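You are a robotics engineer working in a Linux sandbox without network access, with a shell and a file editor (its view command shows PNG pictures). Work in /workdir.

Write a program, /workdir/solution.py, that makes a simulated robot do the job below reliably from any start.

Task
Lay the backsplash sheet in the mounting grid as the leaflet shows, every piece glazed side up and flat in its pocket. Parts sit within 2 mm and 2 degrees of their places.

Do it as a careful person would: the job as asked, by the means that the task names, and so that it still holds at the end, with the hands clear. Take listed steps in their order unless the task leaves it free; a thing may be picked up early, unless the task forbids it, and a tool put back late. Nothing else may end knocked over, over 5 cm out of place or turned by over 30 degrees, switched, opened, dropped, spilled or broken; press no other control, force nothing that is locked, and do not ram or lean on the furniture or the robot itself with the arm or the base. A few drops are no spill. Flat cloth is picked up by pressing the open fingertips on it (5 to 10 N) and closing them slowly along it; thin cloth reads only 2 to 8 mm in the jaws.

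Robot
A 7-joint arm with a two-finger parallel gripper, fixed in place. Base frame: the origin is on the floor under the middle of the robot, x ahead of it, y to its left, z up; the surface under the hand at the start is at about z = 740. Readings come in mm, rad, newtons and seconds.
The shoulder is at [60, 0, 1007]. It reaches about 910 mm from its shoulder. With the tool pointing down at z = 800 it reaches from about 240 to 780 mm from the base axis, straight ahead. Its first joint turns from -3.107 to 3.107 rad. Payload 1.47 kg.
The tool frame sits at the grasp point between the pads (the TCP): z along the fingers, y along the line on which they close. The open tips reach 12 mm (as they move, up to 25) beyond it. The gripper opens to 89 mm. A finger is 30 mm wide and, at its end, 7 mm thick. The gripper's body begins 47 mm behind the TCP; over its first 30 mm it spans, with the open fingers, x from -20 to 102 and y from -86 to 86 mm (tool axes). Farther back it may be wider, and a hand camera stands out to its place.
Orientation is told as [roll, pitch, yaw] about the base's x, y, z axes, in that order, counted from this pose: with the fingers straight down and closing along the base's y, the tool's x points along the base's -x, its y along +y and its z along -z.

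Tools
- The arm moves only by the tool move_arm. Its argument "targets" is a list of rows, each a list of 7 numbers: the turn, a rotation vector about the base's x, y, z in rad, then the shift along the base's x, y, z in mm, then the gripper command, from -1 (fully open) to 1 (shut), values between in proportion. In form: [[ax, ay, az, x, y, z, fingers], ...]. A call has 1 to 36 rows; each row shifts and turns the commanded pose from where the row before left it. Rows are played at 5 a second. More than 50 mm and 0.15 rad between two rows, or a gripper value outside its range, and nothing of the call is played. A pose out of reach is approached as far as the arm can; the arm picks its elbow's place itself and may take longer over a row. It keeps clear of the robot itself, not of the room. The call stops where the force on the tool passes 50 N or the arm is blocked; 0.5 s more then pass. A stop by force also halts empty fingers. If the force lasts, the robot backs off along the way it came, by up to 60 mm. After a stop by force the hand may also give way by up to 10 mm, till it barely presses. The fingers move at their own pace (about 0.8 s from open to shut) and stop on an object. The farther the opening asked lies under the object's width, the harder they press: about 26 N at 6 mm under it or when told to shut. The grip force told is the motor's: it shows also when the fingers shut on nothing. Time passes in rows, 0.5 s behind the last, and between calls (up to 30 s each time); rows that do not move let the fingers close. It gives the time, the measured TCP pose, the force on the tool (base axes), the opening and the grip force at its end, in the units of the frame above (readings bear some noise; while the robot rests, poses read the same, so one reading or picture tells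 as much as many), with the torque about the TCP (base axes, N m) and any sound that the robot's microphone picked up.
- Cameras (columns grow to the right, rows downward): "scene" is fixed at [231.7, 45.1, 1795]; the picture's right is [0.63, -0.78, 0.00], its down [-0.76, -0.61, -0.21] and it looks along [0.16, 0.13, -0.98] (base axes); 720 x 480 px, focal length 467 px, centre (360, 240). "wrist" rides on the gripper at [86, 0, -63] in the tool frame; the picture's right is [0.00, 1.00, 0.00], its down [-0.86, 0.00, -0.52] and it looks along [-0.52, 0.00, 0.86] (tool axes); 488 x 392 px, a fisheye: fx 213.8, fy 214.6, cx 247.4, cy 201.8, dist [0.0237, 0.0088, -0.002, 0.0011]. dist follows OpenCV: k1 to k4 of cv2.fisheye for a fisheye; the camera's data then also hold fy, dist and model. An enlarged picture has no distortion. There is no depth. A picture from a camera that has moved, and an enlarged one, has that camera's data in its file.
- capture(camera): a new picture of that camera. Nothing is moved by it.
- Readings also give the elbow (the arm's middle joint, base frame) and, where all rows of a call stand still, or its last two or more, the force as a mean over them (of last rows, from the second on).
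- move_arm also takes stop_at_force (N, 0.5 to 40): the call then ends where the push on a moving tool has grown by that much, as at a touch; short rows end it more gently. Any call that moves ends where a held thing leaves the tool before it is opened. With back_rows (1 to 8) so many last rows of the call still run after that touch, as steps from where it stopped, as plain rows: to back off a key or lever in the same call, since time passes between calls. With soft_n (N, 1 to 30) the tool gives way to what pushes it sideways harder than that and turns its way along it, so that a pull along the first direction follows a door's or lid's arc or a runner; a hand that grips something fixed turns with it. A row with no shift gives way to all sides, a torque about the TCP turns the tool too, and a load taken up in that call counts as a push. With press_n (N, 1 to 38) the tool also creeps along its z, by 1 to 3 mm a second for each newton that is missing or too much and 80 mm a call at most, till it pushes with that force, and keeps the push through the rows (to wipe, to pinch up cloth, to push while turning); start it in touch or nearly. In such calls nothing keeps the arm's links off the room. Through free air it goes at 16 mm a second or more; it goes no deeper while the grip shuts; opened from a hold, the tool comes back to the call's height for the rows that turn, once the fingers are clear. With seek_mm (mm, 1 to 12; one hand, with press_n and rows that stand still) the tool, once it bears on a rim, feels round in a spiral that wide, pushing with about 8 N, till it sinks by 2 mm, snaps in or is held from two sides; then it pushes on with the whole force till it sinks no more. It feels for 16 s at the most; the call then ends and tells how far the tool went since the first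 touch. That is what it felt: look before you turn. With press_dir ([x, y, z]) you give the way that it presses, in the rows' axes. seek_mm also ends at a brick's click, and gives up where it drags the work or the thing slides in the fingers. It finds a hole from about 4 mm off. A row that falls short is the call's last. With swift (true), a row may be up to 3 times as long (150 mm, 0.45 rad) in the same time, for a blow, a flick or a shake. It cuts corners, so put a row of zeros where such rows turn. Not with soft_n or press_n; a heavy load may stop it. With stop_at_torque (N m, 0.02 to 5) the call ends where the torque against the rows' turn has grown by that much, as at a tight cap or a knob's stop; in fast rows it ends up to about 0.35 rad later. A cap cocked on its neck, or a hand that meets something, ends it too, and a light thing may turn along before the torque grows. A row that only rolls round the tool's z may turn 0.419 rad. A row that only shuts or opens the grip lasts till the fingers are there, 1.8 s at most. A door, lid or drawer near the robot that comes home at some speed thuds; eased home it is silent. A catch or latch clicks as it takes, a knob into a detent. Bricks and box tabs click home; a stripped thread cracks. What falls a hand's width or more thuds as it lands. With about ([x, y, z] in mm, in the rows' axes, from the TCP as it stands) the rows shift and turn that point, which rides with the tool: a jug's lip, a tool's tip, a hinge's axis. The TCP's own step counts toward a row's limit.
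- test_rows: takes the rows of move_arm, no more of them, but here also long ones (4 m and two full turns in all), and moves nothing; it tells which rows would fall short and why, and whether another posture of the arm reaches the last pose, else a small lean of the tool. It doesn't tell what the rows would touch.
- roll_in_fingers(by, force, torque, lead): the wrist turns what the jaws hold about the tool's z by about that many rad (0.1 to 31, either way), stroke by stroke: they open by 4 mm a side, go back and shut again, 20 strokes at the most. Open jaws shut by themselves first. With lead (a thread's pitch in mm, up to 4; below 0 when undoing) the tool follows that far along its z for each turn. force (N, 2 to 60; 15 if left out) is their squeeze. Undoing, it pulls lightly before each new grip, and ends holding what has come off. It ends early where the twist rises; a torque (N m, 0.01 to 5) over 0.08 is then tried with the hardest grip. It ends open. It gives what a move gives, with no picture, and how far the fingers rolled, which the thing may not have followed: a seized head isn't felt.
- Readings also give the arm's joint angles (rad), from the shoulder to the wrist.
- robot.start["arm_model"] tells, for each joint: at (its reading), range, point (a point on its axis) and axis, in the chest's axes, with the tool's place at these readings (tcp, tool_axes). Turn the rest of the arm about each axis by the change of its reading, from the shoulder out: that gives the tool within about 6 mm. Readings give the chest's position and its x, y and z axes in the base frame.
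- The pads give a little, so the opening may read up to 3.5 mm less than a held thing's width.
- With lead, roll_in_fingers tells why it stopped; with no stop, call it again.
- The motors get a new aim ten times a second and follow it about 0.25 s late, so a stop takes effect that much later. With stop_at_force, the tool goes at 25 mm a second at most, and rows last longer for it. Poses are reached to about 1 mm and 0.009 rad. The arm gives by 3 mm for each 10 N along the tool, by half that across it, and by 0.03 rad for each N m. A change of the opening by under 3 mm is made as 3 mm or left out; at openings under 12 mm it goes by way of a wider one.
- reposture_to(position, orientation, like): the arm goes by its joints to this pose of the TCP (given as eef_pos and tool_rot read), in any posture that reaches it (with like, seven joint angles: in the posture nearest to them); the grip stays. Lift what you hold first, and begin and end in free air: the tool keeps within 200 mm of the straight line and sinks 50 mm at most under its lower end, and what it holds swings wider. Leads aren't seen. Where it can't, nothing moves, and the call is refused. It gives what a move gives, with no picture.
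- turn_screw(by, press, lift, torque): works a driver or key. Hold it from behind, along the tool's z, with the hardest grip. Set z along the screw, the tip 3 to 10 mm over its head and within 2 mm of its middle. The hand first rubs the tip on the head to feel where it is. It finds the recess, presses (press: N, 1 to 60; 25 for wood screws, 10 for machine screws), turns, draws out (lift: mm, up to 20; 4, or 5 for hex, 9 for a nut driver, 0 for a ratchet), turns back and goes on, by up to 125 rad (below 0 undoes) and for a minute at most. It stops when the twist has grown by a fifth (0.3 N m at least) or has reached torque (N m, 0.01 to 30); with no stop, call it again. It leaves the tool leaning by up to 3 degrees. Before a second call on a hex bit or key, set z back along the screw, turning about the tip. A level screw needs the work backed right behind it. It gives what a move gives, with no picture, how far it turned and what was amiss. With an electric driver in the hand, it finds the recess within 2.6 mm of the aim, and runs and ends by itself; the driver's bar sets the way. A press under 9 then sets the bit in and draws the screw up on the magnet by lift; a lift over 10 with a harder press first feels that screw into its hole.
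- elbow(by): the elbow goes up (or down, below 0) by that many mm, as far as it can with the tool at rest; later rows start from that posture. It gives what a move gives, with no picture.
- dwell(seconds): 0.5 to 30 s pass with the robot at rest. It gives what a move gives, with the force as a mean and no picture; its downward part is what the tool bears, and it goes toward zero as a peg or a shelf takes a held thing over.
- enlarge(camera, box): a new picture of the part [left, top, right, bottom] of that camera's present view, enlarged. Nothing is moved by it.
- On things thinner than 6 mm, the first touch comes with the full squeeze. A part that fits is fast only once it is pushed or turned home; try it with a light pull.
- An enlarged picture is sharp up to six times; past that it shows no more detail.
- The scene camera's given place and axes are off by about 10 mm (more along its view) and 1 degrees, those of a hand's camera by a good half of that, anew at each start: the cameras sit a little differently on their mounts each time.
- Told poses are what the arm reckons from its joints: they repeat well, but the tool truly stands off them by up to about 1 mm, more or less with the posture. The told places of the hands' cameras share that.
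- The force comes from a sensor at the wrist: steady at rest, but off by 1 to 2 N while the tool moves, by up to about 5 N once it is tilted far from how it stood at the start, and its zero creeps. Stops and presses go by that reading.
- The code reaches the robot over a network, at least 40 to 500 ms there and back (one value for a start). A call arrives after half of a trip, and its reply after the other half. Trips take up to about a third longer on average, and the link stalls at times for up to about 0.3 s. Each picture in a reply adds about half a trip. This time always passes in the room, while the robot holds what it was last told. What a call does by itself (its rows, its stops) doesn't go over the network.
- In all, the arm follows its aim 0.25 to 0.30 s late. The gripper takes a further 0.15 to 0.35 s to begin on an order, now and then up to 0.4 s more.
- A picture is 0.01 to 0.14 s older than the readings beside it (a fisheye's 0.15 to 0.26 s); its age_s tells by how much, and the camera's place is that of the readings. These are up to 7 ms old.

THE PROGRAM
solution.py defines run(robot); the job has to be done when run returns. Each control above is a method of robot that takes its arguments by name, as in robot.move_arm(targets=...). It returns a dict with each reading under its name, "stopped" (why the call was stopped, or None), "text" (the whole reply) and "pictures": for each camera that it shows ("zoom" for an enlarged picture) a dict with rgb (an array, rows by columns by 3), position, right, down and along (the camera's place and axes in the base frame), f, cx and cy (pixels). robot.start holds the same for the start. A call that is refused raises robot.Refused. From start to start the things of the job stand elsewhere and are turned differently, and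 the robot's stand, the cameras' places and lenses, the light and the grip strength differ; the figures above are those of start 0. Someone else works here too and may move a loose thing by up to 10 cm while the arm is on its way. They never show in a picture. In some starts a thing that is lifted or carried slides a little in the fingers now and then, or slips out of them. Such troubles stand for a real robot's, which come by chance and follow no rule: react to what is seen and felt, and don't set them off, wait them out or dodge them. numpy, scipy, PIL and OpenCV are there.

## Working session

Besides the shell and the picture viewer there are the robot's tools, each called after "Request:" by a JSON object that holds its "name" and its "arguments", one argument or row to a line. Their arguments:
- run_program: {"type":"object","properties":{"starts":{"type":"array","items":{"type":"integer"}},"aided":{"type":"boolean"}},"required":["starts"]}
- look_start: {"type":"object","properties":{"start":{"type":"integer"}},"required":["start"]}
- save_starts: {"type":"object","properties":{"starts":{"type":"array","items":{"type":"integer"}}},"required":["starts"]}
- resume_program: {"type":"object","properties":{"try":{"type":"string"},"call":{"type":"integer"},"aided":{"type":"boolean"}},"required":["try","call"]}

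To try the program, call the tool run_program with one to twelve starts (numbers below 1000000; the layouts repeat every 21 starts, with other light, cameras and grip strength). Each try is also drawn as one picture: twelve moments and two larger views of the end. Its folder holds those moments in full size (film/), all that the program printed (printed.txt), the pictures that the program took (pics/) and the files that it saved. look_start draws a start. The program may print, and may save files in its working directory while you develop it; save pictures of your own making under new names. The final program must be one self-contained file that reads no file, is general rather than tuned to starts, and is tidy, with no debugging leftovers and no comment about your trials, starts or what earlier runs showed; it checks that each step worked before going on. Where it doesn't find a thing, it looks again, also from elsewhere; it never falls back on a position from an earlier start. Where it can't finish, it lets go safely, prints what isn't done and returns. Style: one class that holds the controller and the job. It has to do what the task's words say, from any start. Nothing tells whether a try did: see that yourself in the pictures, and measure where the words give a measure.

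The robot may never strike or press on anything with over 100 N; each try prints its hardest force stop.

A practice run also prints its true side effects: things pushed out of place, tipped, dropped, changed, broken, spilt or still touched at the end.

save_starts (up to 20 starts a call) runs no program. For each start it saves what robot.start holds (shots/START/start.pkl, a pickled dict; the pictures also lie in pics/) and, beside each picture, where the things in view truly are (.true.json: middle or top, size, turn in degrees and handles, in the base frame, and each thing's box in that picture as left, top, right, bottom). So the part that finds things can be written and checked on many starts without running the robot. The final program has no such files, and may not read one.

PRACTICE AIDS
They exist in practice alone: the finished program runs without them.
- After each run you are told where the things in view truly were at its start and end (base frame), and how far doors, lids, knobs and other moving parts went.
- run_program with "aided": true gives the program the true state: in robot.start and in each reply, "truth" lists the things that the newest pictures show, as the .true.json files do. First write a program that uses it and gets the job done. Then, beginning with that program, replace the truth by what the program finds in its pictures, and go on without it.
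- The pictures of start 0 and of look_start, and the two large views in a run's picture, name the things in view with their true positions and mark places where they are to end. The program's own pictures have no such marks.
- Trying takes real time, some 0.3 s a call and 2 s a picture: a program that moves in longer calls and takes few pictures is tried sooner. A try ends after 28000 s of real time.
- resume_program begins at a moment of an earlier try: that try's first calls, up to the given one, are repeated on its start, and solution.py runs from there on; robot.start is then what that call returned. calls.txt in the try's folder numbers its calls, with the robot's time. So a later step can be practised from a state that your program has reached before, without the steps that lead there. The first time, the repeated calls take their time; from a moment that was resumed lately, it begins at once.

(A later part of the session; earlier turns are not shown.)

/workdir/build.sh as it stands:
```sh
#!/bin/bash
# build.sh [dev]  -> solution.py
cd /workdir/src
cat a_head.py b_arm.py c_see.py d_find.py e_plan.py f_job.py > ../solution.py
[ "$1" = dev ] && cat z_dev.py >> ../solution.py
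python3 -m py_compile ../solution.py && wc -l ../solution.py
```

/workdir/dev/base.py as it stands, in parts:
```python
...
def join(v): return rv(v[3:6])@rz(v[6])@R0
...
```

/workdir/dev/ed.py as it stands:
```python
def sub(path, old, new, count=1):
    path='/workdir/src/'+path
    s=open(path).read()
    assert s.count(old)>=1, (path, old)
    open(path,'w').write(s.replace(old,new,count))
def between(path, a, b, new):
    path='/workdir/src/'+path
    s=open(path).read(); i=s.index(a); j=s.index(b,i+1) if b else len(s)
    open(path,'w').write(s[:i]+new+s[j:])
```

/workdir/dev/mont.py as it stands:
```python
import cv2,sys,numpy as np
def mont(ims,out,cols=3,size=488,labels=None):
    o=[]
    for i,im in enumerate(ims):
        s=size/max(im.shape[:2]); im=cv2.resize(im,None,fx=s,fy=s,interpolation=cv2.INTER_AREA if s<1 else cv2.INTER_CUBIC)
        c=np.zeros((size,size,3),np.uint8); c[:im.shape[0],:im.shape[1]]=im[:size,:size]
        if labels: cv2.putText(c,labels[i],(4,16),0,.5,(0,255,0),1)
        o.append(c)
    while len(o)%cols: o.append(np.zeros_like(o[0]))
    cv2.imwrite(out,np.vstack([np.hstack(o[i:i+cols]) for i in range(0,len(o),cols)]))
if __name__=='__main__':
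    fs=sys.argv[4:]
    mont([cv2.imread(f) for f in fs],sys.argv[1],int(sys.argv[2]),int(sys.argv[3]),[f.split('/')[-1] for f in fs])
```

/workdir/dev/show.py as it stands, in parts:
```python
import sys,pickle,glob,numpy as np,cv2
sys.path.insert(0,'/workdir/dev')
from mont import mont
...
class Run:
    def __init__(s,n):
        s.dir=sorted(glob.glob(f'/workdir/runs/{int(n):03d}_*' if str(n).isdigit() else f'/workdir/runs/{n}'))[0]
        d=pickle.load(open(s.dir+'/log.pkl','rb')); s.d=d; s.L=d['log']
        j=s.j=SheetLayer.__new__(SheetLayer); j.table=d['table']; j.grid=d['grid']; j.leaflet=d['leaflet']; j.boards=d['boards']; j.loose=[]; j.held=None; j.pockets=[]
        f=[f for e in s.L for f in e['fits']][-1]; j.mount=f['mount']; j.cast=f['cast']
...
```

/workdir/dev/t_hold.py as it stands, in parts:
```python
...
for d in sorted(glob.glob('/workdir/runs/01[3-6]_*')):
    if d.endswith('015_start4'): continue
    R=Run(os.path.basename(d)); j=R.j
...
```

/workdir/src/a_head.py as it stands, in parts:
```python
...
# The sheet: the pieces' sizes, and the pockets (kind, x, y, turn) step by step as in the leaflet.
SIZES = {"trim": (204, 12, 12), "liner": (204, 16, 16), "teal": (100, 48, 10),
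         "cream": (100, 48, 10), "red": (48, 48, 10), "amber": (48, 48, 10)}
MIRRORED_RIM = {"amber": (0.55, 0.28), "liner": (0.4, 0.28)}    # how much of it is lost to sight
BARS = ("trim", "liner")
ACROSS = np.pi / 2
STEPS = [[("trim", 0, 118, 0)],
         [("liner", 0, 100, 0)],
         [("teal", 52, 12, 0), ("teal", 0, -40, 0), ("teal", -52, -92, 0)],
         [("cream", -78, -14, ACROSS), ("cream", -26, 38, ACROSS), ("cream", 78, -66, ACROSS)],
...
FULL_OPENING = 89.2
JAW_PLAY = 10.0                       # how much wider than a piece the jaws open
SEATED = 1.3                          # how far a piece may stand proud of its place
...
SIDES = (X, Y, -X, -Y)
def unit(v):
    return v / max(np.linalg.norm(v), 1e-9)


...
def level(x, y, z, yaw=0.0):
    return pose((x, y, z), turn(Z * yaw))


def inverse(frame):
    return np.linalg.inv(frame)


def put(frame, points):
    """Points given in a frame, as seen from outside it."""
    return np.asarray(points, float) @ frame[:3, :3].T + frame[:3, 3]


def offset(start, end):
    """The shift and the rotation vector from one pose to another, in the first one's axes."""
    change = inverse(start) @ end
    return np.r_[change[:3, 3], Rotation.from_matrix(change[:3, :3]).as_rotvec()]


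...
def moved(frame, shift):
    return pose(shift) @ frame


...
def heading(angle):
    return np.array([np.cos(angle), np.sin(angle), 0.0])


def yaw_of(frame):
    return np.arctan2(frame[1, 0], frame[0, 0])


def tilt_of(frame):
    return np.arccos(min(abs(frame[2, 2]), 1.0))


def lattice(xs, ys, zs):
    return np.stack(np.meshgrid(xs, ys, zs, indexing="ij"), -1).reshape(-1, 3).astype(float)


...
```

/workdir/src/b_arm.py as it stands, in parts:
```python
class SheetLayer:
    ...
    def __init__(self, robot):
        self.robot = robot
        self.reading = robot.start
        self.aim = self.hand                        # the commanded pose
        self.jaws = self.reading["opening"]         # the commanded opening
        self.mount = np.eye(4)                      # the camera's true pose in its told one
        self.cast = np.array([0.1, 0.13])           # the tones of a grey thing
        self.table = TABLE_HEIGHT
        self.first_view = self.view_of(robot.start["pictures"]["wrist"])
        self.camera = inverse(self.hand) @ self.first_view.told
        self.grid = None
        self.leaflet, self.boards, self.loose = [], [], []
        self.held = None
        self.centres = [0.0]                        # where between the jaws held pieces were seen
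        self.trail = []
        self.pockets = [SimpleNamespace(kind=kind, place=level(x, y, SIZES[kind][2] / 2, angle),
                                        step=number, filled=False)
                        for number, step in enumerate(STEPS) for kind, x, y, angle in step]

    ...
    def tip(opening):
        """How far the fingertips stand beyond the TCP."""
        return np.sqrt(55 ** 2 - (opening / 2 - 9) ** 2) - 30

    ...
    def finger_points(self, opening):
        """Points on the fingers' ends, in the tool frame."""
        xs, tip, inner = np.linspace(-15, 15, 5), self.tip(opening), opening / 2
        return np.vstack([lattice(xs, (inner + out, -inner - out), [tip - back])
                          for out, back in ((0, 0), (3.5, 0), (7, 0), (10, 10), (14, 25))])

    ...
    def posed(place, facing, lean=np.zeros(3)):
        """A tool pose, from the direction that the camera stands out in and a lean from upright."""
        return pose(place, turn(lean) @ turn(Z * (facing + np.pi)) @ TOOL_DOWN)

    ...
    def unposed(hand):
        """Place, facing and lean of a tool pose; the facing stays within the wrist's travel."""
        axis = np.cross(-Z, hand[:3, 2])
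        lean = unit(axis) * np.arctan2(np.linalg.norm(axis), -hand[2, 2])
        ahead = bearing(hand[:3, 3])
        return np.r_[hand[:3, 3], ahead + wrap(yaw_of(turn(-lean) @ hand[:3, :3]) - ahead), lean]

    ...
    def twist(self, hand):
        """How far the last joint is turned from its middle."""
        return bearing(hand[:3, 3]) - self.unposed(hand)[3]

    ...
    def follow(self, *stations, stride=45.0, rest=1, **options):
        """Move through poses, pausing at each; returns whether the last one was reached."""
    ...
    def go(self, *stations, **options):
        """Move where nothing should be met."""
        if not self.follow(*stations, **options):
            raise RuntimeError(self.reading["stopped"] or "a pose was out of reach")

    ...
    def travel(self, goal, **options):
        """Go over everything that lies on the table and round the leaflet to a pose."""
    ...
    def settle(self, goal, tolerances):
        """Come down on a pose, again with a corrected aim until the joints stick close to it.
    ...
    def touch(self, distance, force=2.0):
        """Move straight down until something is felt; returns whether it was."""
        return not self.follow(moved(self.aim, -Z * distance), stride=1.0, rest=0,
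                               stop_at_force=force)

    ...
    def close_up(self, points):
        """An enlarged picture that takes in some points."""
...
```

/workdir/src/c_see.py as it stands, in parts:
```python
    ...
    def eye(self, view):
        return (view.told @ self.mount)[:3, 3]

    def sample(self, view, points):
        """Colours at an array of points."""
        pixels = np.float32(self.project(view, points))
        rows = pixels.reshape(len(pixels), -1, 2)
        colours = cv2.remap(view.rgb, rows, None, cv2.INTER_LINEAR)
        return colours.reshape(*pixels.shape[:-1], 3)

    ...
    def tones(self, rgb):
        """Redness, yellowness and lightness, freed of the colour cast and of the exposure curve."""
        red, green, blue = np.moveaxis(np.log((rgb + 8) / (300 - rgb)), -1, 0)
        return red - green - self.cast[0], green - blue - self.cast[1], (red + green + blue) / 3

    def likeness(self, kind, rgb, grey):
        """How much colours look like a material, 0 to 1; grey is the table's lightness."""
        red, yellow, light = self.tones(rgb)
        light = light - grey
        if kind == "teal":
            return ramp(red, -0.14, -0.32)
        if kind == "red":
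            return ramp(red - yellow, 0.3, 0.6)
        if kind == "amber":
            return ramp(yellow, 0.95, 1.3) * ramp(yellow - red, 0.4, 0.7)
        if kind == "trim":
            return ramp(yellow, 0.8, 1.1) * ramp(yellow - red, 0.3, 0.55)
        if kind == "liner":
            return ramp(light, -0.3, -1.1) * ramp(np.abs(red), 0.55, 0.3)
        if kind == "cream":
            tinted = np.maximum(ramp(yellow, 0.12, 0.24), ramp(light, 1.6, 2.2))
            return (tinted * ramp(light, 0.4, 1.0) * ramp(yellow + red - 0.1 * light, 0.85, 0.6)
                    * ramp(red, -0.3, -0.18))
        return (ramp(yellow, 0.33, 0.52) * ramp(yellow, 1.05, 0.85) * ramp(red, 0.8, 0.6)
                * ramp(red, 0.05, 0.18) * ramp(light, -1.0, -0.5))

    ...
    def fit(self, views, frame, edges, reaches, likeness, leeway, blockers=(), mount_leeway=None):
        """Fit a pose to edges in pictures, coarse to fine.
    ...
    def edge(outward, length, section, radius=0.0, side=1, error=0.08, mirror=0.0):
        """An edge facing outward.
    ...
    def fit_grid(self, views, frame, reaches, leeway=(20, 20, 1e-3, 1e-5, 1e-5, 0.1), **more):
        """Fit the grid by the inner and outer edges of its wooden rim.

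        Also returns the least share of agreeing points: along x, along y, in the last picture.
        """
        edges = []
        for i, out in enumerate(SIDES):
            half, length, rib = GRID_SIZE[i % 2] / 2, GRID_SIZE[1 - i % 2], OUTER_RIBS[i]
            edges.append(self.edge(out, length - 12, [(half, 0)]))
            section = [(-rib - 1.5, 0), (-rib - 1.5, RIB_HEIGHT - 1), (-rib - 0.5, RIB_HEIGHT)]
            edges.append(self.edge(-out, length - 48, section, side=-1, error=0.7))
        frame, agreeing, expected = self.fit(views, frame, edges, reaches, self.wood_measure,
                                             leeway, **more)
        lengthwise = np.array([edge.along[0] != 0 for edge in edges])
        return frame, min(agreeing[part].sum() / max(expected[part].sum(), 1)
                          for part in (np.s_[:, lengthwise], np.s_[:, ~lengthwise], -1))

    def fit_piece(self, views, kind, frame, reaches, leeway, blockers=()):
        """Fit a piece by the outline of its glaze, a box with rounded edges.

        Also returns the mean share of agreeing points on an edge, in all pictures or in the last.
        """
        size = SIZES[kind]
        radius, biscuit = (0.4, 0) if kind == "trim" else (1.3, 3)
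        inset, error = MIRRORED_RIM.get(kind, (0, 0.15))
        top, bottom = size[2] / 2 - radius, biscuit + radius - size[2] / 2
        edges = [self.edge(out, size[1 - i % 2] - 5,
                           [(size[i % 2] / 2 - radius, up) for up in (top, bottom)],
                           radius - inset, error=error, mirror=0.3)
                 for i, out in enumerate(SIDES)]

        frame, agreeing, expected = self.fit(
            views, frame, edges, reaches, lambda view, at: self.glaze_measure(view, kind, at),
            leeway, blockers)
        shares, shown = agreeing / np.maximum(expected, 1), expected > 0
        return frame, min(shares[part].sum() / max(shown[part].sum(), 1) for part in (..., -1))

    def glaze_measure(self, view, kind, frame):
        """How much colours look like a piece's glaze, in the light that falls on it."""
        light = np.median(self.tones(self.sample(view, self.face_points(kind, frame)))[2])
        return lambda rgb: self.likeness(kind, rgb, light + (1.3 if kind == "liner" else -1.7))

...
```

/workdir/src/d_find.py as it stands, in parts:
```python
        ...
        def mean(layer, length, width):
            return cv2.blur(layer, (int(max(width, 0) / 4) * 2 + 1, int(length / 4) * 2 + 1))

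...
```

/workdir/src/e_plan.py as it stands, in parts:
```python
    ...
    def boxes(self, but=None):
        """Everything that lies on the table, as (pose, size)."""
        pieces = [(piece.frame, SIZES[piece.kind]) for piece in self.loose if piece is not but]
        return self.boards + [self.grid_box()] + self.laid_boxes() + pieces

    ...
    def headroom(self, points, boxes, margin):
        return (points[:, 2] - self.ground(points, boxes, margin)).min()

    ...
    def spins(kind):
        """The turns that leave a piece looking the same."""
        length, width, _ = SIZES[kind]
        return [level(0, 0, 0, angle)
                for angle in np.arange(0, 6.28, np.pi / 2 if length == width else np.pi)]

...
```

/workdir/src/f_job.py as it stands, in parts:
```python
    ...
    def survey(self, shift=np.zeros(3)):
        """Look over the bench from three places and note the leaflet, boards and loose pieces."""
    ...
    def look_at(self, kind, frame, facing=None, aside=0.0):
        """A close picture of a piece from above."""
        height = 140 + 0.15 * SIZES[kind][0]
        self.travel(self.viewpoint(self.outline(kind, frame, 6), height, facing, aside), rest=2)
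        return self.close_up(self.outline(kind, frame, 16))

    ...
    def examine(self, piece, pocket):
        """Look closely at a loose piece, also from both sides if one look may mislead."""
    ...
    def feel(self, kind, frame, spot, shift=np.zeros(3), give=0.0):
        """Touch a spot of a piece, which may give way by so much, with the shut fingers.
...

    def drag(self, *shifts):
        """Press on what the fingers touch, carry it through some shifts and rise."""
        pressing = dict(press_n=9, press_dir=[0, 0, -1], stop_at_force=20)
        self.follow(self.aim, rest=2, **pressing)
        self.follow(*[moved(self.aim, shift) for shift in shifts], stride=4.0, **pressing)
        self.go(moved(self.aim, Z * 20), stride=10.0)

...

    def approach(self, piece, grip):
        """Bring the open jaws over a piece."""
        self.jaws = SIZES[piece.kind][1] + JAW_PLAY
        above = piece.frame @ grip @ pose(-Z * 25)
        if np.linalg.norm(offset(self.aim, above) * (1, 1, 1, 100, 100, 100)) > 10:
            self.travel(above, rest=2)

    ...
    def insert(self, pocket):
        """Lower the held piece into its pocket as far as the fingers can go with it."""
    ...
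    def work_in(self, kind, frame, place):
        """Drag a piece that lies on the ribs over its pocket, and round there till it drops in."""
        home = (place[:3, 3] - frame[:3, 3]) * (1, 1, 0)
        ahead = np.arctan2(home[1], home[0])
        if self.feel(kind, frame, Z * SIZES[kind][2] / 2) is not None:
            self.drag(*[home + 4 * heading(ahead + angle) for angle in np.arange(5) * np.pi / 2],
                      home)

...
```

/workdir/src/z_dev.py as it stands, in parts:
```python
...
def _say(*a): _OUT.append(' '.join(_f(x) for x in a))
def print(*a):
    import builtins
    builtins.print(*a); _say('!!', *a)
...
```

View /workdir/tmp/m.png

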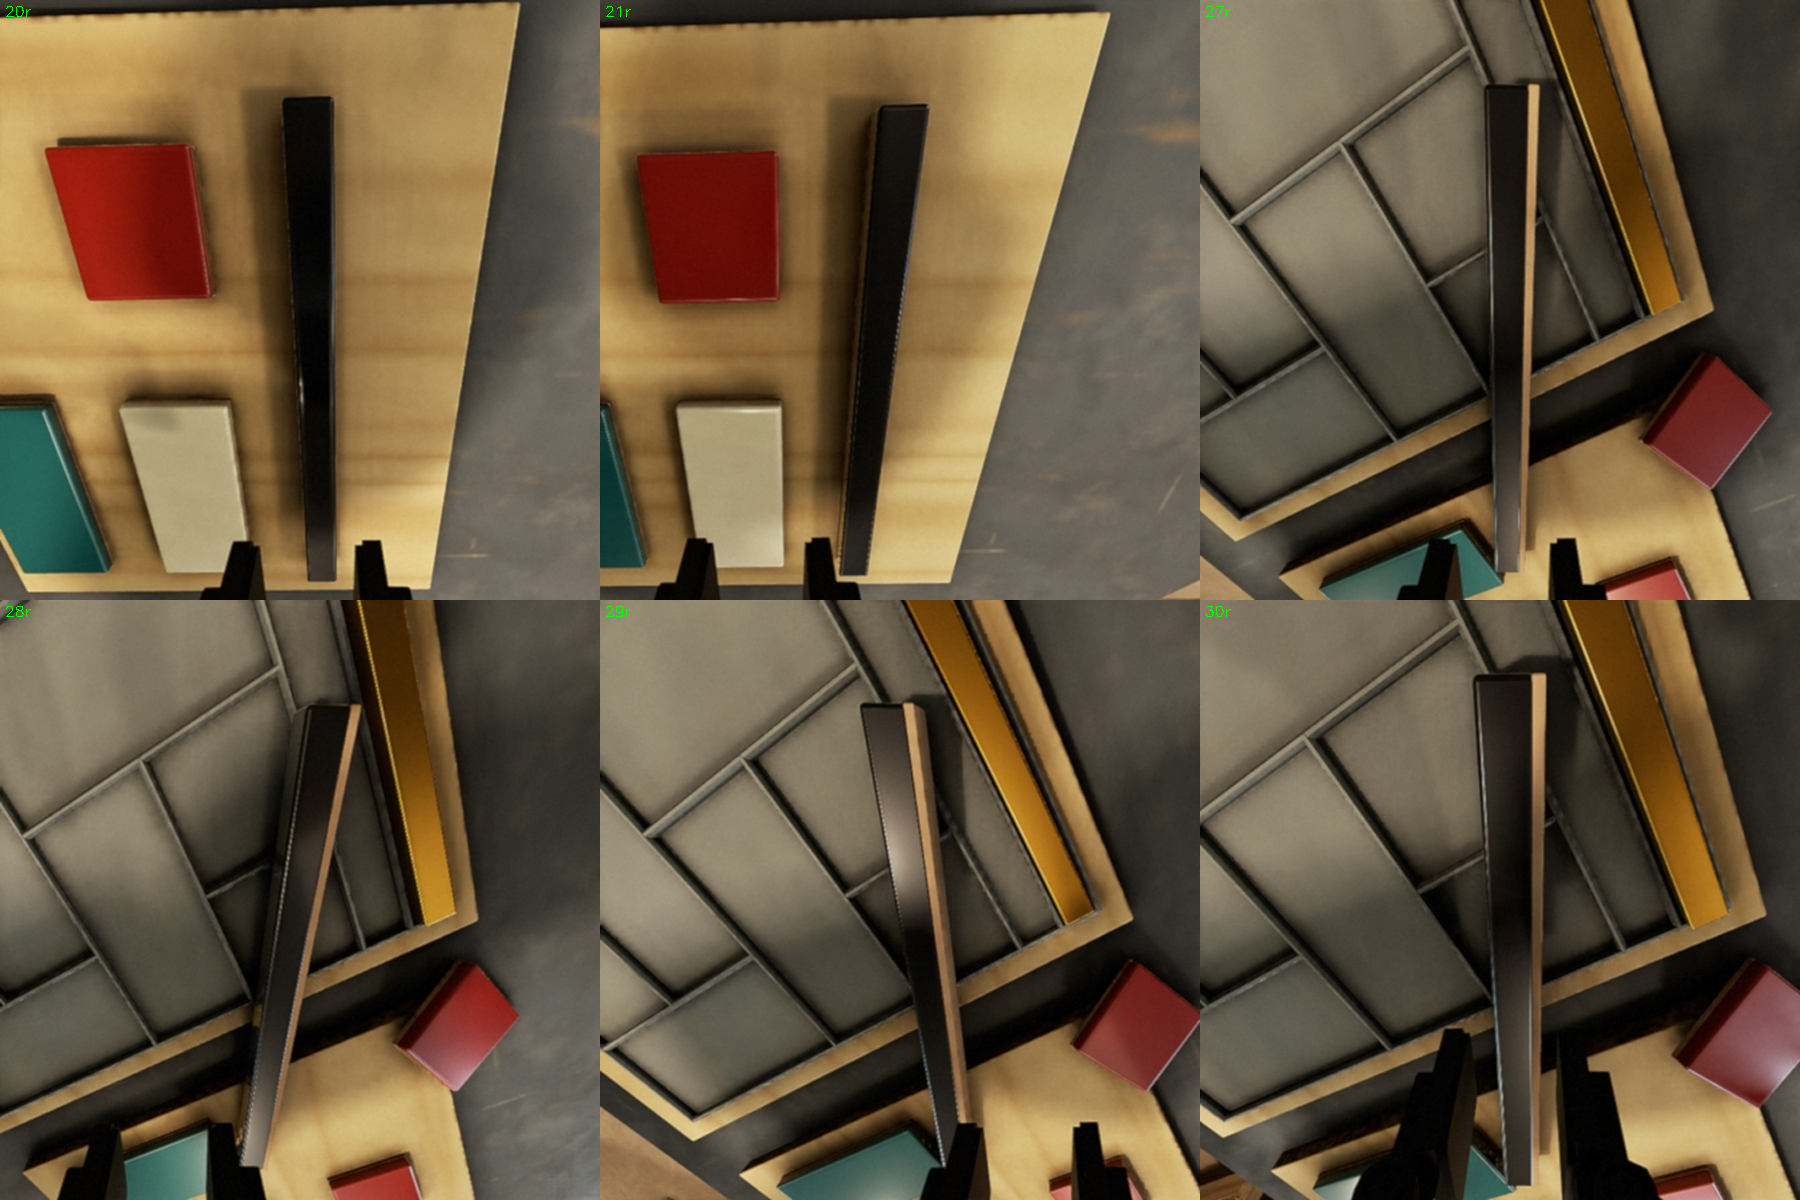

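```bash
cd /workdir; python3 - <<'EOF'
import sys; sys.path.insert(0,'/workdir/dev')
from ed import *
between('a_head.py','SIZES = {','ACROSS =','''SIZES = {"trim": (204, 12, 12), "liner": (204, 16, 16), "teal": (100, 48, 10),
         "cream": (100, 48, 10), "red": (48, 48, 10), "amber": (48, 48, 10),
         "fallen": (204, 16, 16)}     # the liner lying on its side, with its back toward +y
BARS = ("trim", "liner", "fallen")
BLACK = ("liner", "fallen")
BACK_THICKNESS = 3                    # of the pale, unglazed part
MIRRORED_RIMS = {"amber": (0.55, 0.28), "liner": (0.4, 0.28), "fallen": (0.4, 0.28)}  # width, error
''')
sub('c_see.py','if kind == "liner":\n','if kind in BLACK:\n')
sub('c_see.py','(1.3 if kind == "liner" else -1.7)','(1.3 if kind in BLACK else -1.7)')
between('c_see.py','        radius, biscuit =','        frame, agreeing, expected = self.fit(\n            views, frame, edges, reaches, lambda','''        radius, back = (0.4, 0) if kind == "trim" else (1.3, BACK_THICKNESS)
        inset, error = MIRRORED_RIMS.get(kind, (0, 0.15))
        top, bottom = size[2] / 2 - radius, back + radius - size[2] / 2
        sections = [[(size[i % 2] / 2 - radius, up) for up in (top, bottom)] for i in range(4)]
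        if kind == "fallen":
            sections[1] = [(size[1] / 2 - back - radius, top)]
        edges = [self.edge(out, size[1 - i % 2] - 5, sections[i], radius - inset, error=error,
                           mirror=0.3) for i, out in enumerate(SIDES)]
''')
sub('c_see.py','''    def glaze_measure(''','''    def back_stripe(self, views, frame):
        """How clearly the pale back of a fallen liner shows along its upper edge, 0 to 1."""
        length, width, height = SIZES["fallen"]
        view = min(views, key=lambda view: self.eye(view) @ frame[:3, 1])
        ys = width / 2 + np.array([-0.7, -0.3, 0.4, 0.8]) * BACK_THICKNESS
        points = put(frame, lattice(np.linspace(-0.45, 0.45, 30) * length, ys, [height / 2]))
        shades = np.log(self.sample(view, points) + 20).reshape(30, 2, 2, 3).mean(2)
        step = shades[:, 0] - shades[:, 1]
        self.debug = np.median(step, 0), self.tones(np.exp(np.median(shades[:, 0], 0)) - 20)
        return np.median(np.linalg.norm(step, axis=1))

    def glaze_measure(''')
EOF
cat > dev/t_roll.py <<'EOF'
import sys,os; sys.path.insert(0,'/workdir/dev')
from show import *
for d in sorted(glob.glob('/workdir/runs/'+sys.argv[1])):
    if d.endswith('015_start4') or not os.path.exists(d+'/log.pkl'): continue
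    R=Run(os.path.basename(d)); j=R.j
    for i,e in enumerate(R.L):
        fs=[f for f in e['fits'] if f['kind']=='liner' and len(f['views'])==3 and tuple(f['reaches'])==(8,4,2.5,1.5)]
        if not fs: continue
        f=fs[0]; j.mount=f['mount']; j.cast=f['cast']; V=[R.view(k) for k in f['views']]
        T,q=j.fit_piece(V,'liner',f['frame'],f['reaches'],f['leeway']); out=['up %.2f z%.1f t%.1f'%(q,T[2,3],np.degrees(tilt_of(T)))]
        for sp in j.spins('liner'):
            T0=level(*T[:3,3],yaw_of(T))@sp
            F,q=j.fit_piece(V,'fallen',T0,f['reaches'],f['leeway']); s=j.back_stripe(V,F)
            out.append('%.2f z%.1f t%4.1f s%.2f %s %s'%(q,F[2,3],np.degrees(tilt_of(F)),s,j.debug[0],np.array(j.debug[1])))
        print(os.path.basename(d)[1:].replace('start','s'),i,' | '.join(out))
EOF
python3 dev/t_roll.py '01[3-6]*'
```

```text
13_s0 22 up 0.98 z760.8 t1.3 | 0.89 z763.3 t 2.2 s0.32 [-0.17 -0.19 -0.19] [ 0.3   0.54 -1.72] | 0.92 z763.4 t 3.2 s0.54 [-0.34 -0.33 -0.26] [ 0.25  0.32 -0.98]
13_s18 31 up 1.00 z761.0 t0.6 | 0.85 z763.2 t 1.9 s0.25 [-0.13 -0.14 -0.16] [ 0.39  0.55 -1.28] | 0.81 z763.6 t 2.0 s0.11 [-0.05 -0.07 -0.07] [0.46 0.68 0.31]
14_s1 22 up 1.00 z761.1 t1.3 | 0.87 z765.6 t 1.8 s0.35 [-0.19 -0.2  -0.22] [ 0.28  0.51 -1.24] | 0.88 z763.5 t 3.6 s0.30 [-0.2  -0.19 -0.15] [ 0.3   0.37 -0.4 ]
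14_s3 21 up 0.98 z760.3 t2.0 | 0.85 z762.3 t 1.7 s0.31 [-0.17 -0.18 -0.18] [ 0.26  0.45 -1.27] | 0.94 z762.6 t 4.3 s0.29 [-0.17 -0.17 -0.16] [ 0.29  0.4  -0.26]
14_s7 22 up 1.00 z760.1 t1.1 | 0.86 z762.6 t 2.7 s0.35 [-0.2  -0.21 -0.2 ] [ 0.24  0.47 -1.52] | 0.85 z762.7 t 3.5 s0.19 [-0.13 -0.12 -0.09] [ 0.27  0.4  -0.51]
14_s9 22 up 0.97 z760.4 t2.5 | 0.89 z762.7 t 2.1 s0.39 [-0.22 -0.23 -0.23] [ 0.27  0.55 -1.59] | 0.89 z762.8 t 2.2 s0.43 [-0.26 -0.26 -0.2 ] [ 0.24  0.37 -0.8 ]
15_s1 22 up 1.00 z760.7 t1.3 | 0.86 z762.9 t 1.4 s0.35 [-0.18 -0.21 -0.21] [ 0.31  0.52 -1.31] | 0.87 z763.2 t 3.8 s0.18 [-0.11 -0.12 -0.1 ] [ 0.37  0.44 -0.16]
15_s12 21 up 0.95 z762.0 t2.3 | 0.88 z764.1 t 1.9 s0.35 [-0.18 -0.2  -0.2 ] [ 0.33  0.52 -0.98] | 0.89 z764.3 t 4.2 s0.10 [-0.05 -0.06 -0.06] [ 0.3   0.51 -0.44]
15_s16 22 up 0.99 z760.7 t1.2 | 0.87 z763.0 t 2.6 s0.33 [-0.19 -0.19 -0.19] [ 0.34  0.54 -1.1 ] | 0.80 z762.9 t 6.2 s0.13 [-0.07 -0.08 -0.08] [ 0.34  0.45 -0.59]
15_s16 29 up 1.00 z760.7 t1.9 | 0.90 z763.0 t 7.0 s0.31 [-0.16 -0.18 -0.18] [ 0.36  0.52 -0.9 ] | 0.80 z762.8 t 5.6 s0.13 [-0.06 -0.08 -0.08] [ 0.37  0.47 -0.41]
15_s16 36 up 0.79 z755.6 t5.5 | 0.90 z762.2 t 6.1 s0.29 [-0.16 -0.17 -0.16] [ 0.36  0.53 -0.86] | 0.72 z762.6 t 5.6 s0.11 [-0.06 -0.07 -0.07] [ 0.39  0.5  -0.31]
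15_s16 43 up 0.98 z760.6 t1.0 | 0.85 z765.1 t 1.5 s0.28 [-0.15 -0.16 -0.18] [ 0.35  0.51 -0.99] | 0.83 z762.9 t 7.5 s0.10 [-0.05 -0.07 -0.06] [0.45 0.58 0.03]
15_s19 29 up 0.97 z760.8 t0.9 | 0.86 z763.2 t 1.8 s0.39 [-0.21 -0.23 -0.22] [ 0.31  0.55 -1.68] | 0.91 z763.3 t 4.6 s0.31 [-0.18 -0.19 -0.17] [ 0.34  0.45 -0.49]
15_s19 36 up 1.00 z761.0 t1.1 | 0.87 z763.1 t 1.7 s0.35 [-0.2 -0.2 -0.2] [ 0.32  0.52 -1.71] | 0.89 z763.2 t 2.3 s0.30 [-0.18 -0.19 -0.16] [ 0.31  0.47 -0.54]
15_s2 22 up 0.92 z762.2 t2.5 | 0.87 z764.7 t 0.4 s0.36 [-0.2  -0.21 -0.21] [ 0.31  0.5  -1.22] | 0.94 z764.8 t 1.6 s0.11 [-0.06 -0.07 -0.06] [ 0.31  0.44 -0.61]
15_s2 29 up 0.61 z763.9 t6.2 | 0.88 z767.4 t12.3 s0.21 [-0.04 -0.04 -0.04] [-0.07  0.29 -1.66] | 0.92 z765.8 t 3.2 s0.98 [0.71 0.55 0.4 ] [ 0.38  0.33 -0.58]
15_s2 36 up 0.17 z743.9 t23.3 | 0.17 z741.6 t 1.9 s0.04 [-0.01 -0.01 -0.01] [-0.01  0.01 -2.06] | 0.52 z746.4 t 4.1 s0.33 [0.16 0.17 0.18] [ 0.29  0.54 -0.74]
15_s2 42 up 0.64 z763.1 t3.1 | 0.98 z766.5 t10.7 s0.27 [-0.04 -0.04 -0.03] [ 0.24  0.23 -1.45] | 0.92 z765.3 t 3.4 s1.01 [0.73 0.57 0.4 ] [ 0.41  0.35 -0.44]
15_s2 52 up 0.51 z762.8 t3.1 | 0.84 z766.3 t 8.9 s0.14 [-0.02 -0.02 -0.02] [ 0.13  0.2  -1.71] | 0.85 z765.6 t 5.1 s0.77 [0.58 0.43 0.27] [ 0.28  0.33 -0.88]
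15_s2 58 up 0.81 z765.9 t8.8 | 0.88 z766.4 t11.1 s0.13 [-0.04 -0.04 -0.04] [ 0.1   0.2  -1.62] | 0.92 z765.2 t 5.8 s0.87 [0.64 0.48 0.36] [ 0.34  0.31 -0.75]
15_s2 71 up 0.84 z758.4 t3.1 | 0.59 z757.2 t 3.9 s0.12 [-0.07 -0.07 -0.07] [-0.02  0.04 -1.01] | 0.67 z764.4 t 1.7 s1.79 [0.84 0.97 1.25] [ 0.41  0.41 -0.27]
16_s1 22 up 1.00 z761.1 t2.8 | 0.85 z763.3 t 1.3 s0.35 [-0.19 -0.2  -0.21] [ 0.29  0.5  -1.23] | 0.89 z763.6 t 4.3 s0.21 [-0.13 -0.13 -0.12] [ 0.29  0.41 -0.35]
16_s16 22 up 0.99 z760.5 t1.9 | 0.90 z762.8 t 7.2 s0.33 [-0.19 -0.19 -0.19] [ 0.35  0.54 -1.06] | 0.84 z762.7 t 6.6 s0.11 [-0.06 -0.07 -0.07] [ 0.34  0.47 -0.5 ]
16_s19 23 up 1.00 z760.8 t0.7 | 0.85 z763.0 t 2.0 s0.37 [-0.21 -0.22 -0.2 ] [ 0.32  0.55 -1.75] | 0.90 z763.0 t 6.1 s0.53 [-0.31 -0.32 -0.29] [ 0.28  0.44 -0.7 ]
16_s2 29 up 0.95 z760.4 t2.1 | 0.87 z762.8 t 2.3 s0.32 [-0.18 -0.19 -0.2 ] [ 0.3   0.52 -1.45] | 0.88 z762.9 t 2.4 s0.64 [-0.38 -0.38 -0.34] [ 0.24  0.36 -0.8 ]
```

```bash
cd /workdir; python3 - <<'EOF'
import sys; sys.path.insert(0,'/workdir/dev')
from ed import *
between('f_job.py','    def drag(self, *shifts):','    def approach(self','''    def drag(self, force, *shifts, stride=4.0):
        """Press on what the fingers touch, carry it through some shifts and rise."""
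        pressing = dict(press_n=force, press_dir=[0, 0, -1], stop_at_force=force + 10)
        self.follow(self.aim, rest=2, **pressing)
        self.follow(*[moved(self.aim, shift) for shift in shifts], stride=stride, **pressing)
        self.go(moved(self.aim, Z * 20), stride=10.0)

    def slide(self, piece, spot, goal):
        """Slide a piece to a better place by pressing on a spot of it."""
        shift = (goal[:3, 3] - piece.frame[:3, 3]) * (1, 1, 0)
        self.slides.append((piece.frame[:3, 3], unit(shift)))
        under = put(piece.frame, [spot * (1, 1, -1)])
        give = max(self.headroom(under, self.boxes(piece), 0), 0)
        if self.feel(piece.kind, piece.frame, spot, shift, give) is None:
            raise RuntimeError(f"the {piece.kind} piece wasn't felt")
        self.drag(5, shift)
        piece.frame = goal

    def roll_over(self, piece, overlap=6.0):
        """Roll the fallen liner onto its back: the fingertips' rim bears on that side and moves on."""
        _, width, height = SIZES[piece.kind]
        way = piece.frame[:3, 1]
        spot = put(piece.frame, (0, width / 2 + FINGER_END - overlap, height / 2 + self.tip(0) + 3))
        hand = min((self.posed(spot, yaw_of(piece.frame @ spin)) for spin in self.spins(piece.kind)),
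                   key=lambda hand: abs(self.twist(hand)))
        self.jaws = 0.0
        self.travel(moved(hand, Z * 10))
        self.settle(hand, (3, 0.5, 1, 0.02, 0.02, 0.03))
        if self.touch(6):
            self.drag(3, way * (width + 2), stride=2.0)
        piece.frame = moved(piece.frame, way * width)

''')
sub('f_job.py','''            self.drag(*[home + 4 * heading(ahead + angle) for angle in np.arange(5) * np.pi / 2],
                      home)''','''            self.drag(9, *[home + 4 * heading(ahead + step * np.pi / 2) for step in range(5)], home)''')
sub('a_head.py','JAW_PLAY = 10.0 ','FINGER_END = 7.0                      # how thick a finger is at its end\nJAW_PLAY = 10.0 ')
sub('b_arm.py','(3.5, 0), (7, 0), (10, 10)','(3.5, 0), (FINGER_END, 0), (10, 10)')
sub('b_arm.py','        self.trail = []\n','        self.slides = []                            # from where and which way pieces were slid\n        self.trail = []\n')
EOF
grep -n "=====" runs/016_start1/dev.txt | head -2; python3 - <<'EOF'
import re
for r in ('013_start0',):
    print([l for l in open(f'/workdir/runs/{r}/dev.txt') if '=====' in l][0])
EOF
cat > tmp/s.py <<'EOF'
j.survey()
p=[p for p in j.loose if p.kind=='liner'][0]
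j.examine(p,j.pockets[1])
if (p.frame[:3,1]@(p.frame[:3,3]-j.grid[:3,3]))<0: p.frame=p.frame@level(0,0,0,np.pi)
for k,ov in enumerate((3,6,3,6)):
    j.roll_over(p,ov)
    j.jaws=26.
    p.frame=p.frame@level(0,0,0,np.pi)
    V=[j.look_at('liner',p.frame,j.unposed(j.hand)[3],a) for a in (0,45,-45)]
    kind='fallen' if k%2==0 else 'liner'
    F,q=j.fit_piece(V,kind,p.frame,(12,6,3,1.5),(10,10,0.2,1e-3,1e-3,0.3))
    _say('rolled',kind,F,q,offset(p.frame,F),j.back_stripe(V,F),j.debug,V[0].n)
    p.frame=F
EOF
python3 dev/exp.py 013_start0 '[0]' tmp/s.py; grep -n " s " runs/013_start0/calls.txt | sed -n 50,70p | tr '\n' ';'
```

```text
25:   fill ===== trim t 108.20 [ 1.04 -0.26  0.2   1.5 ] #19
38:   fill ===== liner t 147.40 [ 1.09 -0.32  0.23  1.48] #27
   fill ===== trim t 90.70 [ 0.6  -0.44  0.26 -1.55] #19

1551 ../solution.py
50:50 88.1 s move_arm;51:51 88.9 s move_arm;52:52 90.7 s move_arm;53:53 90.7 s enlarge;54:54 94.6 s move_arm;55:55 94.6 s enlarge;56:56 95.9 s move_arm;57:57 96.0 s enlarge;58:58 97.4 s move_arm;59:59 97.5 s enlarge;60:60 99.5 s move_arm;61:61 99.5 s enlarge;62:62 102.0 s move_arm;63:63 103.4 s move_arm;64:64 105.0 s move_arm;65:65 106.0 s move_arm;66:66 110.2 s move_arm;67:67 110.3 s capture;68:68 112.0 s move_arm;69:69 112.0 s enlarge;70:70 112.2 s capture;
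```

Request:
{"name": "resume_program", "arguments": {
  "try": "013_start0",
  "call": 52
}}

```text
start 0: the program ran to its end; ended at 173 s after 64 calls; force stops 0; side effects: none; picture: runs/019_start0/film.png
truly, at the start (base frame, mm): tile mounting grid middle [512.0, 152.0, 748.0], turned -87.0 degrees; herringbone tile middle [396.0, 350.0, 757.0], turned -10.0 degrees; herringbone tile middle [422.0, 429.0, 757.0], turned -4.0 degrees; herringbone tile middle [483.0, 536.0, 757.0], turned 106.0 degrees; herringbone tile middle [548.0, 340.0, 757.0], turned -4.0 degrees; herringbone tile middle [387.0, -56.0, 757.0], turned -5.0 degrees; herringbone tile middle [431.0, -122.0, 757.0], turned -5.0 degrees; accent tile middle [521.0, 418.0, 757.0], turned 114.0 degrees; accent tile middle [556.0, -53.0, 757.0], turned -5.0 degrees; accent tile middle [548.0, -133.0, 757.0], turned -5.0 degrees; accent tile middle [561.0, 500.0, 757.0], turned -4.0 degrees; pencil liner middle [475.0, -189.0, 760.0], turned -5.0 degrees; brass edge trim middle [471.0, -235.0, 758.0], turned -5.0 degrees; tile board middle [488.0, 425.0, 746.0], turned -94.0 degrees
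truly, at the end (base frame, mm): tile mounting grid middle [512.0, 152.0, 748.0], turned -87.0 degrees; herringbone tile middle [396.0, 350.0, 757.0], turned -10.0 degrees; herringbone tile middle [422.0, 429.0, 757.0], turned -4.0 degrees; herringbone tile middle [483.0, 536.0, 757.0], turned 106.0 degrees; herringbone tile middle [548.0, 340.0, 757.0], turned -4.0 degrees; herringbone tile middle [387.0, -56.0, 757.0], turned -5.0 degrees; herringbone tile middle [431.0, -122.0, 757.0], turned -5.0 degrees; accent tile middle [521.0, 418.0, 757.0], turned 114.0 degrees; accent tile middle [556.0, -53.0, 757.0], turned -5.0 degrees; accent tile middle [549.0, -133.0, 757.0], turned -5.0 degrees; accent tile middle [561.0, 500.0, 757.0], turned -4.0 degrees; pencil liner middle [480.0, -162.0, 760.0], turned -3.0 degrees; brass edge trim middle [630.0, 158.0, 758.0], turned 93.0 degrees; trim board middle [480.0, -132.0, 746.0], turned -95.0 degrees
```

```bash
cd /workdir; cat runs/019_start0/dev.txt | cut -c1-220; ids=$(grep rolled runs/019_start0/dev.txt | awk '{n=$NF; printf "%dr %dr %dr ", n, n+1, n+2}'); python3 dev/show.py 019_start0 6 320 $ids
```

```text
   track_grid [ 0.12 -1.33 -0.   -0.    0.    0.21] 1.00 #3
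   find_pieces trim* liner 0.67 0.12 0.11 0.11 teal 0.93 0.86 0.83 cream 0.95 0.93 0.91 0.46 red 0.96 0.92 amber 0.95 0.93 #3
   locate liner [ 475.71 -188.69  759.88] yaw174.6 tilt0.0 | free [ 478.5  -189.19  759.58] yaw174.8 tilt7.5 0.99 751.80 0.92 #4
   locate liner [ 475.55 -189.08  759.86] yaw174.7 tilt0.0 | free [ 475.82 -189.14  759.57] yaw174.7 tilt0.7 0.96 751.80 0.99 #6
   settle True [ 0.97 -0.77  0.89] [-0.43  0.11 -0.18 -0.17 -0.23 -0.4 ]
   drag [ -1.66 -17.92  -0.  ] #6
rolled fallen [ 473.37 -200.64  759.93] yaw-5.0 tilt0.0 0.21 [-1.1   4.28  0.07  0.   -0.    0.28] 0.33 [0.24 0.19 0.15] -0.00 0.01 -2.39 7
   settle True  [ 0.36  0.09 -0.31 -0.    0.11  0.06]
   drag [ 1.57 17.93  0.  ] #9
rolled liner [ 477.75 -174.44  760.1 ] yaw174.4 tilt0.0 0.98 [ -2.08 -10.48   0.17   0.    -0.01  -0.54] 1.67 [-1.15 -0.99 -0.77] 0.07 0.13 -2.15 10
   settle True [ 0.33  0.25 -1.05] [ 0.48 -0.23  0.56  0.11  0.17  0.14]
   drag [ -1.74 -17.92   0.  ] #12
rolled fallen [ 476.63 -185.85  760.18] yaw-5.5 tilt0.0 0.30 [-0.01  4.54  0.08  0.   -0.    0.02] 0.34 [0.25 0.18 0.14] 0.01 0.01 -2.39 13
   settle True [-0.16 -0.7   0.26] [-0.42 -0.15  0.63 -0.06 -0.17 -0.24]
   drag [ 1.74 17.92 -0.  ] #15
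rolled liner [ 480.18 -159.13  760.35] yaw175.2 tilt0.0 0.85 [ -0.95 -10.94   0.17   0.    -0.01   0.76] 1.24 [-0.86 -0.72 -0.52] 0.01 -0.02 -2.75 16
```

View /workdir/tmp/m.png

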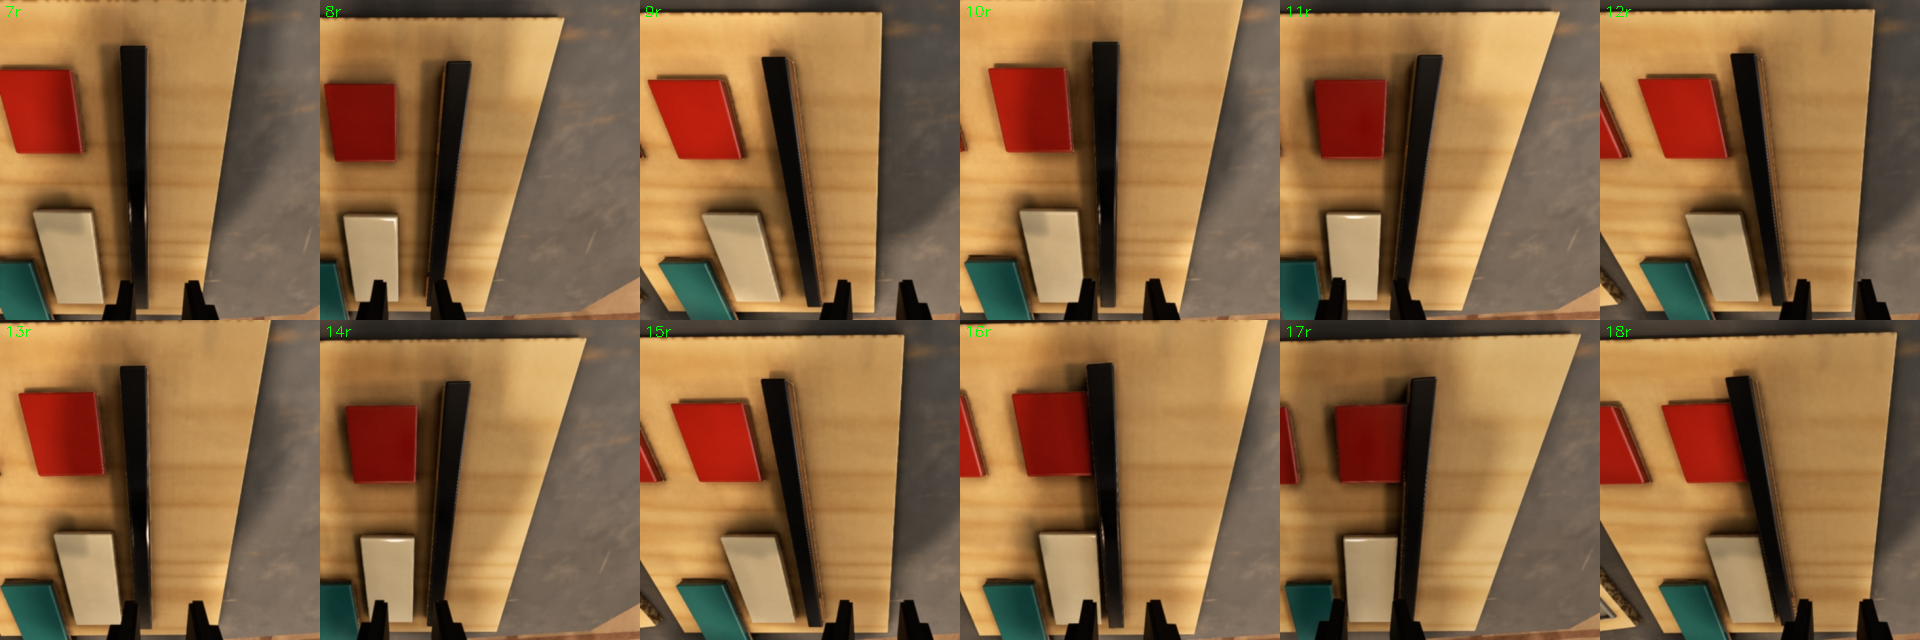

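```bash
cd /workdir; cat > tmp/s.py <<'EOF'
j.survey()
p=[p for p in j.loose if p.kind=='liner'][0]
j.examine(p,j.pockets[1])
if (p.frame[:3,1]@(p.frame[:3,3]-j.grid[:3,3]))<0: p.frame=p.frame@level(0,0,0,np.pi)
way=p.frame[:3,1]
spot=put(p.frame,(0,8+7-5,8+j.tip(0)+3))
hand=min((j.posed(spot,yaw_of(p.frame@s)) for s in j.spins('liner')),key=lambda h:abs(j.twist(h)))
j.jaws=0.; j.travel(moved(hand,Z*10)); j.settle(hand,(3,.5,1,.02,.02,.03))
def rep(t):
    v=j.close_up(put(p.frame,lattice((-110,110),(-15,35),(-8,15))))
    _say(t,put(inverse(p.frame),j.hand[:3,3]-Z*j.tip(0)),np.array(j.reading['force'])@p.frame[:3,:3],j.reading['opening'],v.n)
rep('start')
_say(j.touch(6)); rep('touch')
pr=dict(press_n=3,press_dir=[0,0,-1])
j.follow(j.aim,rest=2,**pr); rep('press')
for k in range(6):
    j.follow(moved(j.aim,way*3.5),stride=2.,**pr); rep('step')
j.go(moved(j.aim,Z*20),stride=10.); rep('end')
EOF
python3 dev/exp.py 013_start0 '[0]' tmp/s.py
```

```text
1551 ../solution.py
```

Request:
{"name": "resume_program", "arguments": {
  "try": "013_start0",
  "call": 52
}}

```text
start 0: the program ran to its end; ended at 127 s after 35 calls; force stops 0; side effects: none; picture: runs/020_start0/film.png
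truly, at the start (base frame, mm): tile mounting grid middle [512.0, 152.0, 748.0], turned -87.0 degrees; herringbone tile middle [396.0, 350.0, 757.0], turned -10.0 degrees; herringbone tile middle [422.0, 429.0, 757.0], turned -4.0 degrees; herringbone tile middle [483.0, 536.0, 757.0], turned 106.0 degrees; herringbone tile middle [548.0, 340.0, 757.0], turned -4.0 degrees; herringbone tile middle [387.0, -56.0, 757.0], turned -5.0 degrees; herringbone tile middle [431.0, -122.0, 757.0], turned -5.0 degrees; accent tile middle [521.0, 418.0, 757.0], turned 114.0 degrees; accent tile middle [556.0, -53.0, 757.0], turned -5.0 degrees; accent tile middle [548.0, -133.0, 757.0], turned -5.0 degrees; accent tile middle [561.0, 500.0, 757.0], turned -4.0 degrees; pencil liner middle [475.0, -189.0, 760.0], turned -5.0 degrees; brass edge trim middle [471.0, -235.0, 758.0], turned -5.0 degrees; tile board middle [488.0, 425.0, 746.0], turned -94.0 degrees
truly, at the end (base frame, mm): tile mounting grid middle [512.0, 152.0, 748.0], turned -87.0 degrees; herringbone tile middle [396.0, 350.0, 757.0], turned -10.0 degrees; herringbone tile middle [422.0, 429.0, 757.0], turned -4.0 degrees; herringbone tile middle [483.0, 536.0, 757.0], turned 106.0 degrees; herringbone tile middle [548.0, 340.0, 757.0], turned -4.0 degrees; herringbone tile middle [387.0, -56.0, 757.0], turned -5.0 degrees; herringbone tile middle [431.0, -122.0, 757.0], turned -5.0 degrees; accent tile middle [521.0, 418.0, 757.0], turned 114.0 degrees; accent tile middle [556.0, -53.0, 757.0], turned -5.0 degrees; accent tile middle [548.0, -133.0, 757.0], turned -5.0 degrees; accent tile middle [561.0, 500.0, 757.0], turned -4.0 degrees; pencil liner middle [475.0, -189.0, 760.0], turned -5.0 degrees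; brass edge trim middle [630.0, 158.0, 758.0], turned 93.0 degrees; trim board middle [480.0, -132.0, 746.0], turned -95.0 degrees
```

```bash
cd /workdir; tail -12 runs/020_start0/dev.txt | cut -c1-220; python3 dev/show.py 020_start0 5 380 7r 8r 9r 10r 11r 12r 13r 14r 15r 16r
```

```text
   settle True [ 1.39 -0.88  0.73] [ 0.04  0.04 -0.32 -0.12 -0.29 -0.43]
start [-0.04 10.04 11.32] [-0.1  -0.01 -0.1 ] 0.00 7
True
touch [-0.45 10.1   8.12] [-0.22  0.18  0.3 ] 0.00 8
press [-0.56 10.19  8.02] [ 1.97 -0.62  4.3 ] 0.00 9
step [-0.64 13.2   8.22] [ 0.82 -0.12  2.6 ] 0.00 10
step [ 0.33 16.8   6.32] [-0.02  0.2  -0.2 ] 0.00 11
step [-0.1  20.38  2.02] [-0.21  0.08 -0.4 ] 0.00 12
step [ 0.27 23.93 -1.38] [ 0.05  0.51 -0.  ] 0.00 13
step [-0.09 26.71 -5.88] [-0.   0.  -0.3] 0.00 14
step [-0.02 30.23 -7.88] [ 0.57 -0.75  2.5 ] 0.00 15
end [ 0.64 30.79 10.82] [-0.13  0.29 -0.2 ] 0.00 16
```

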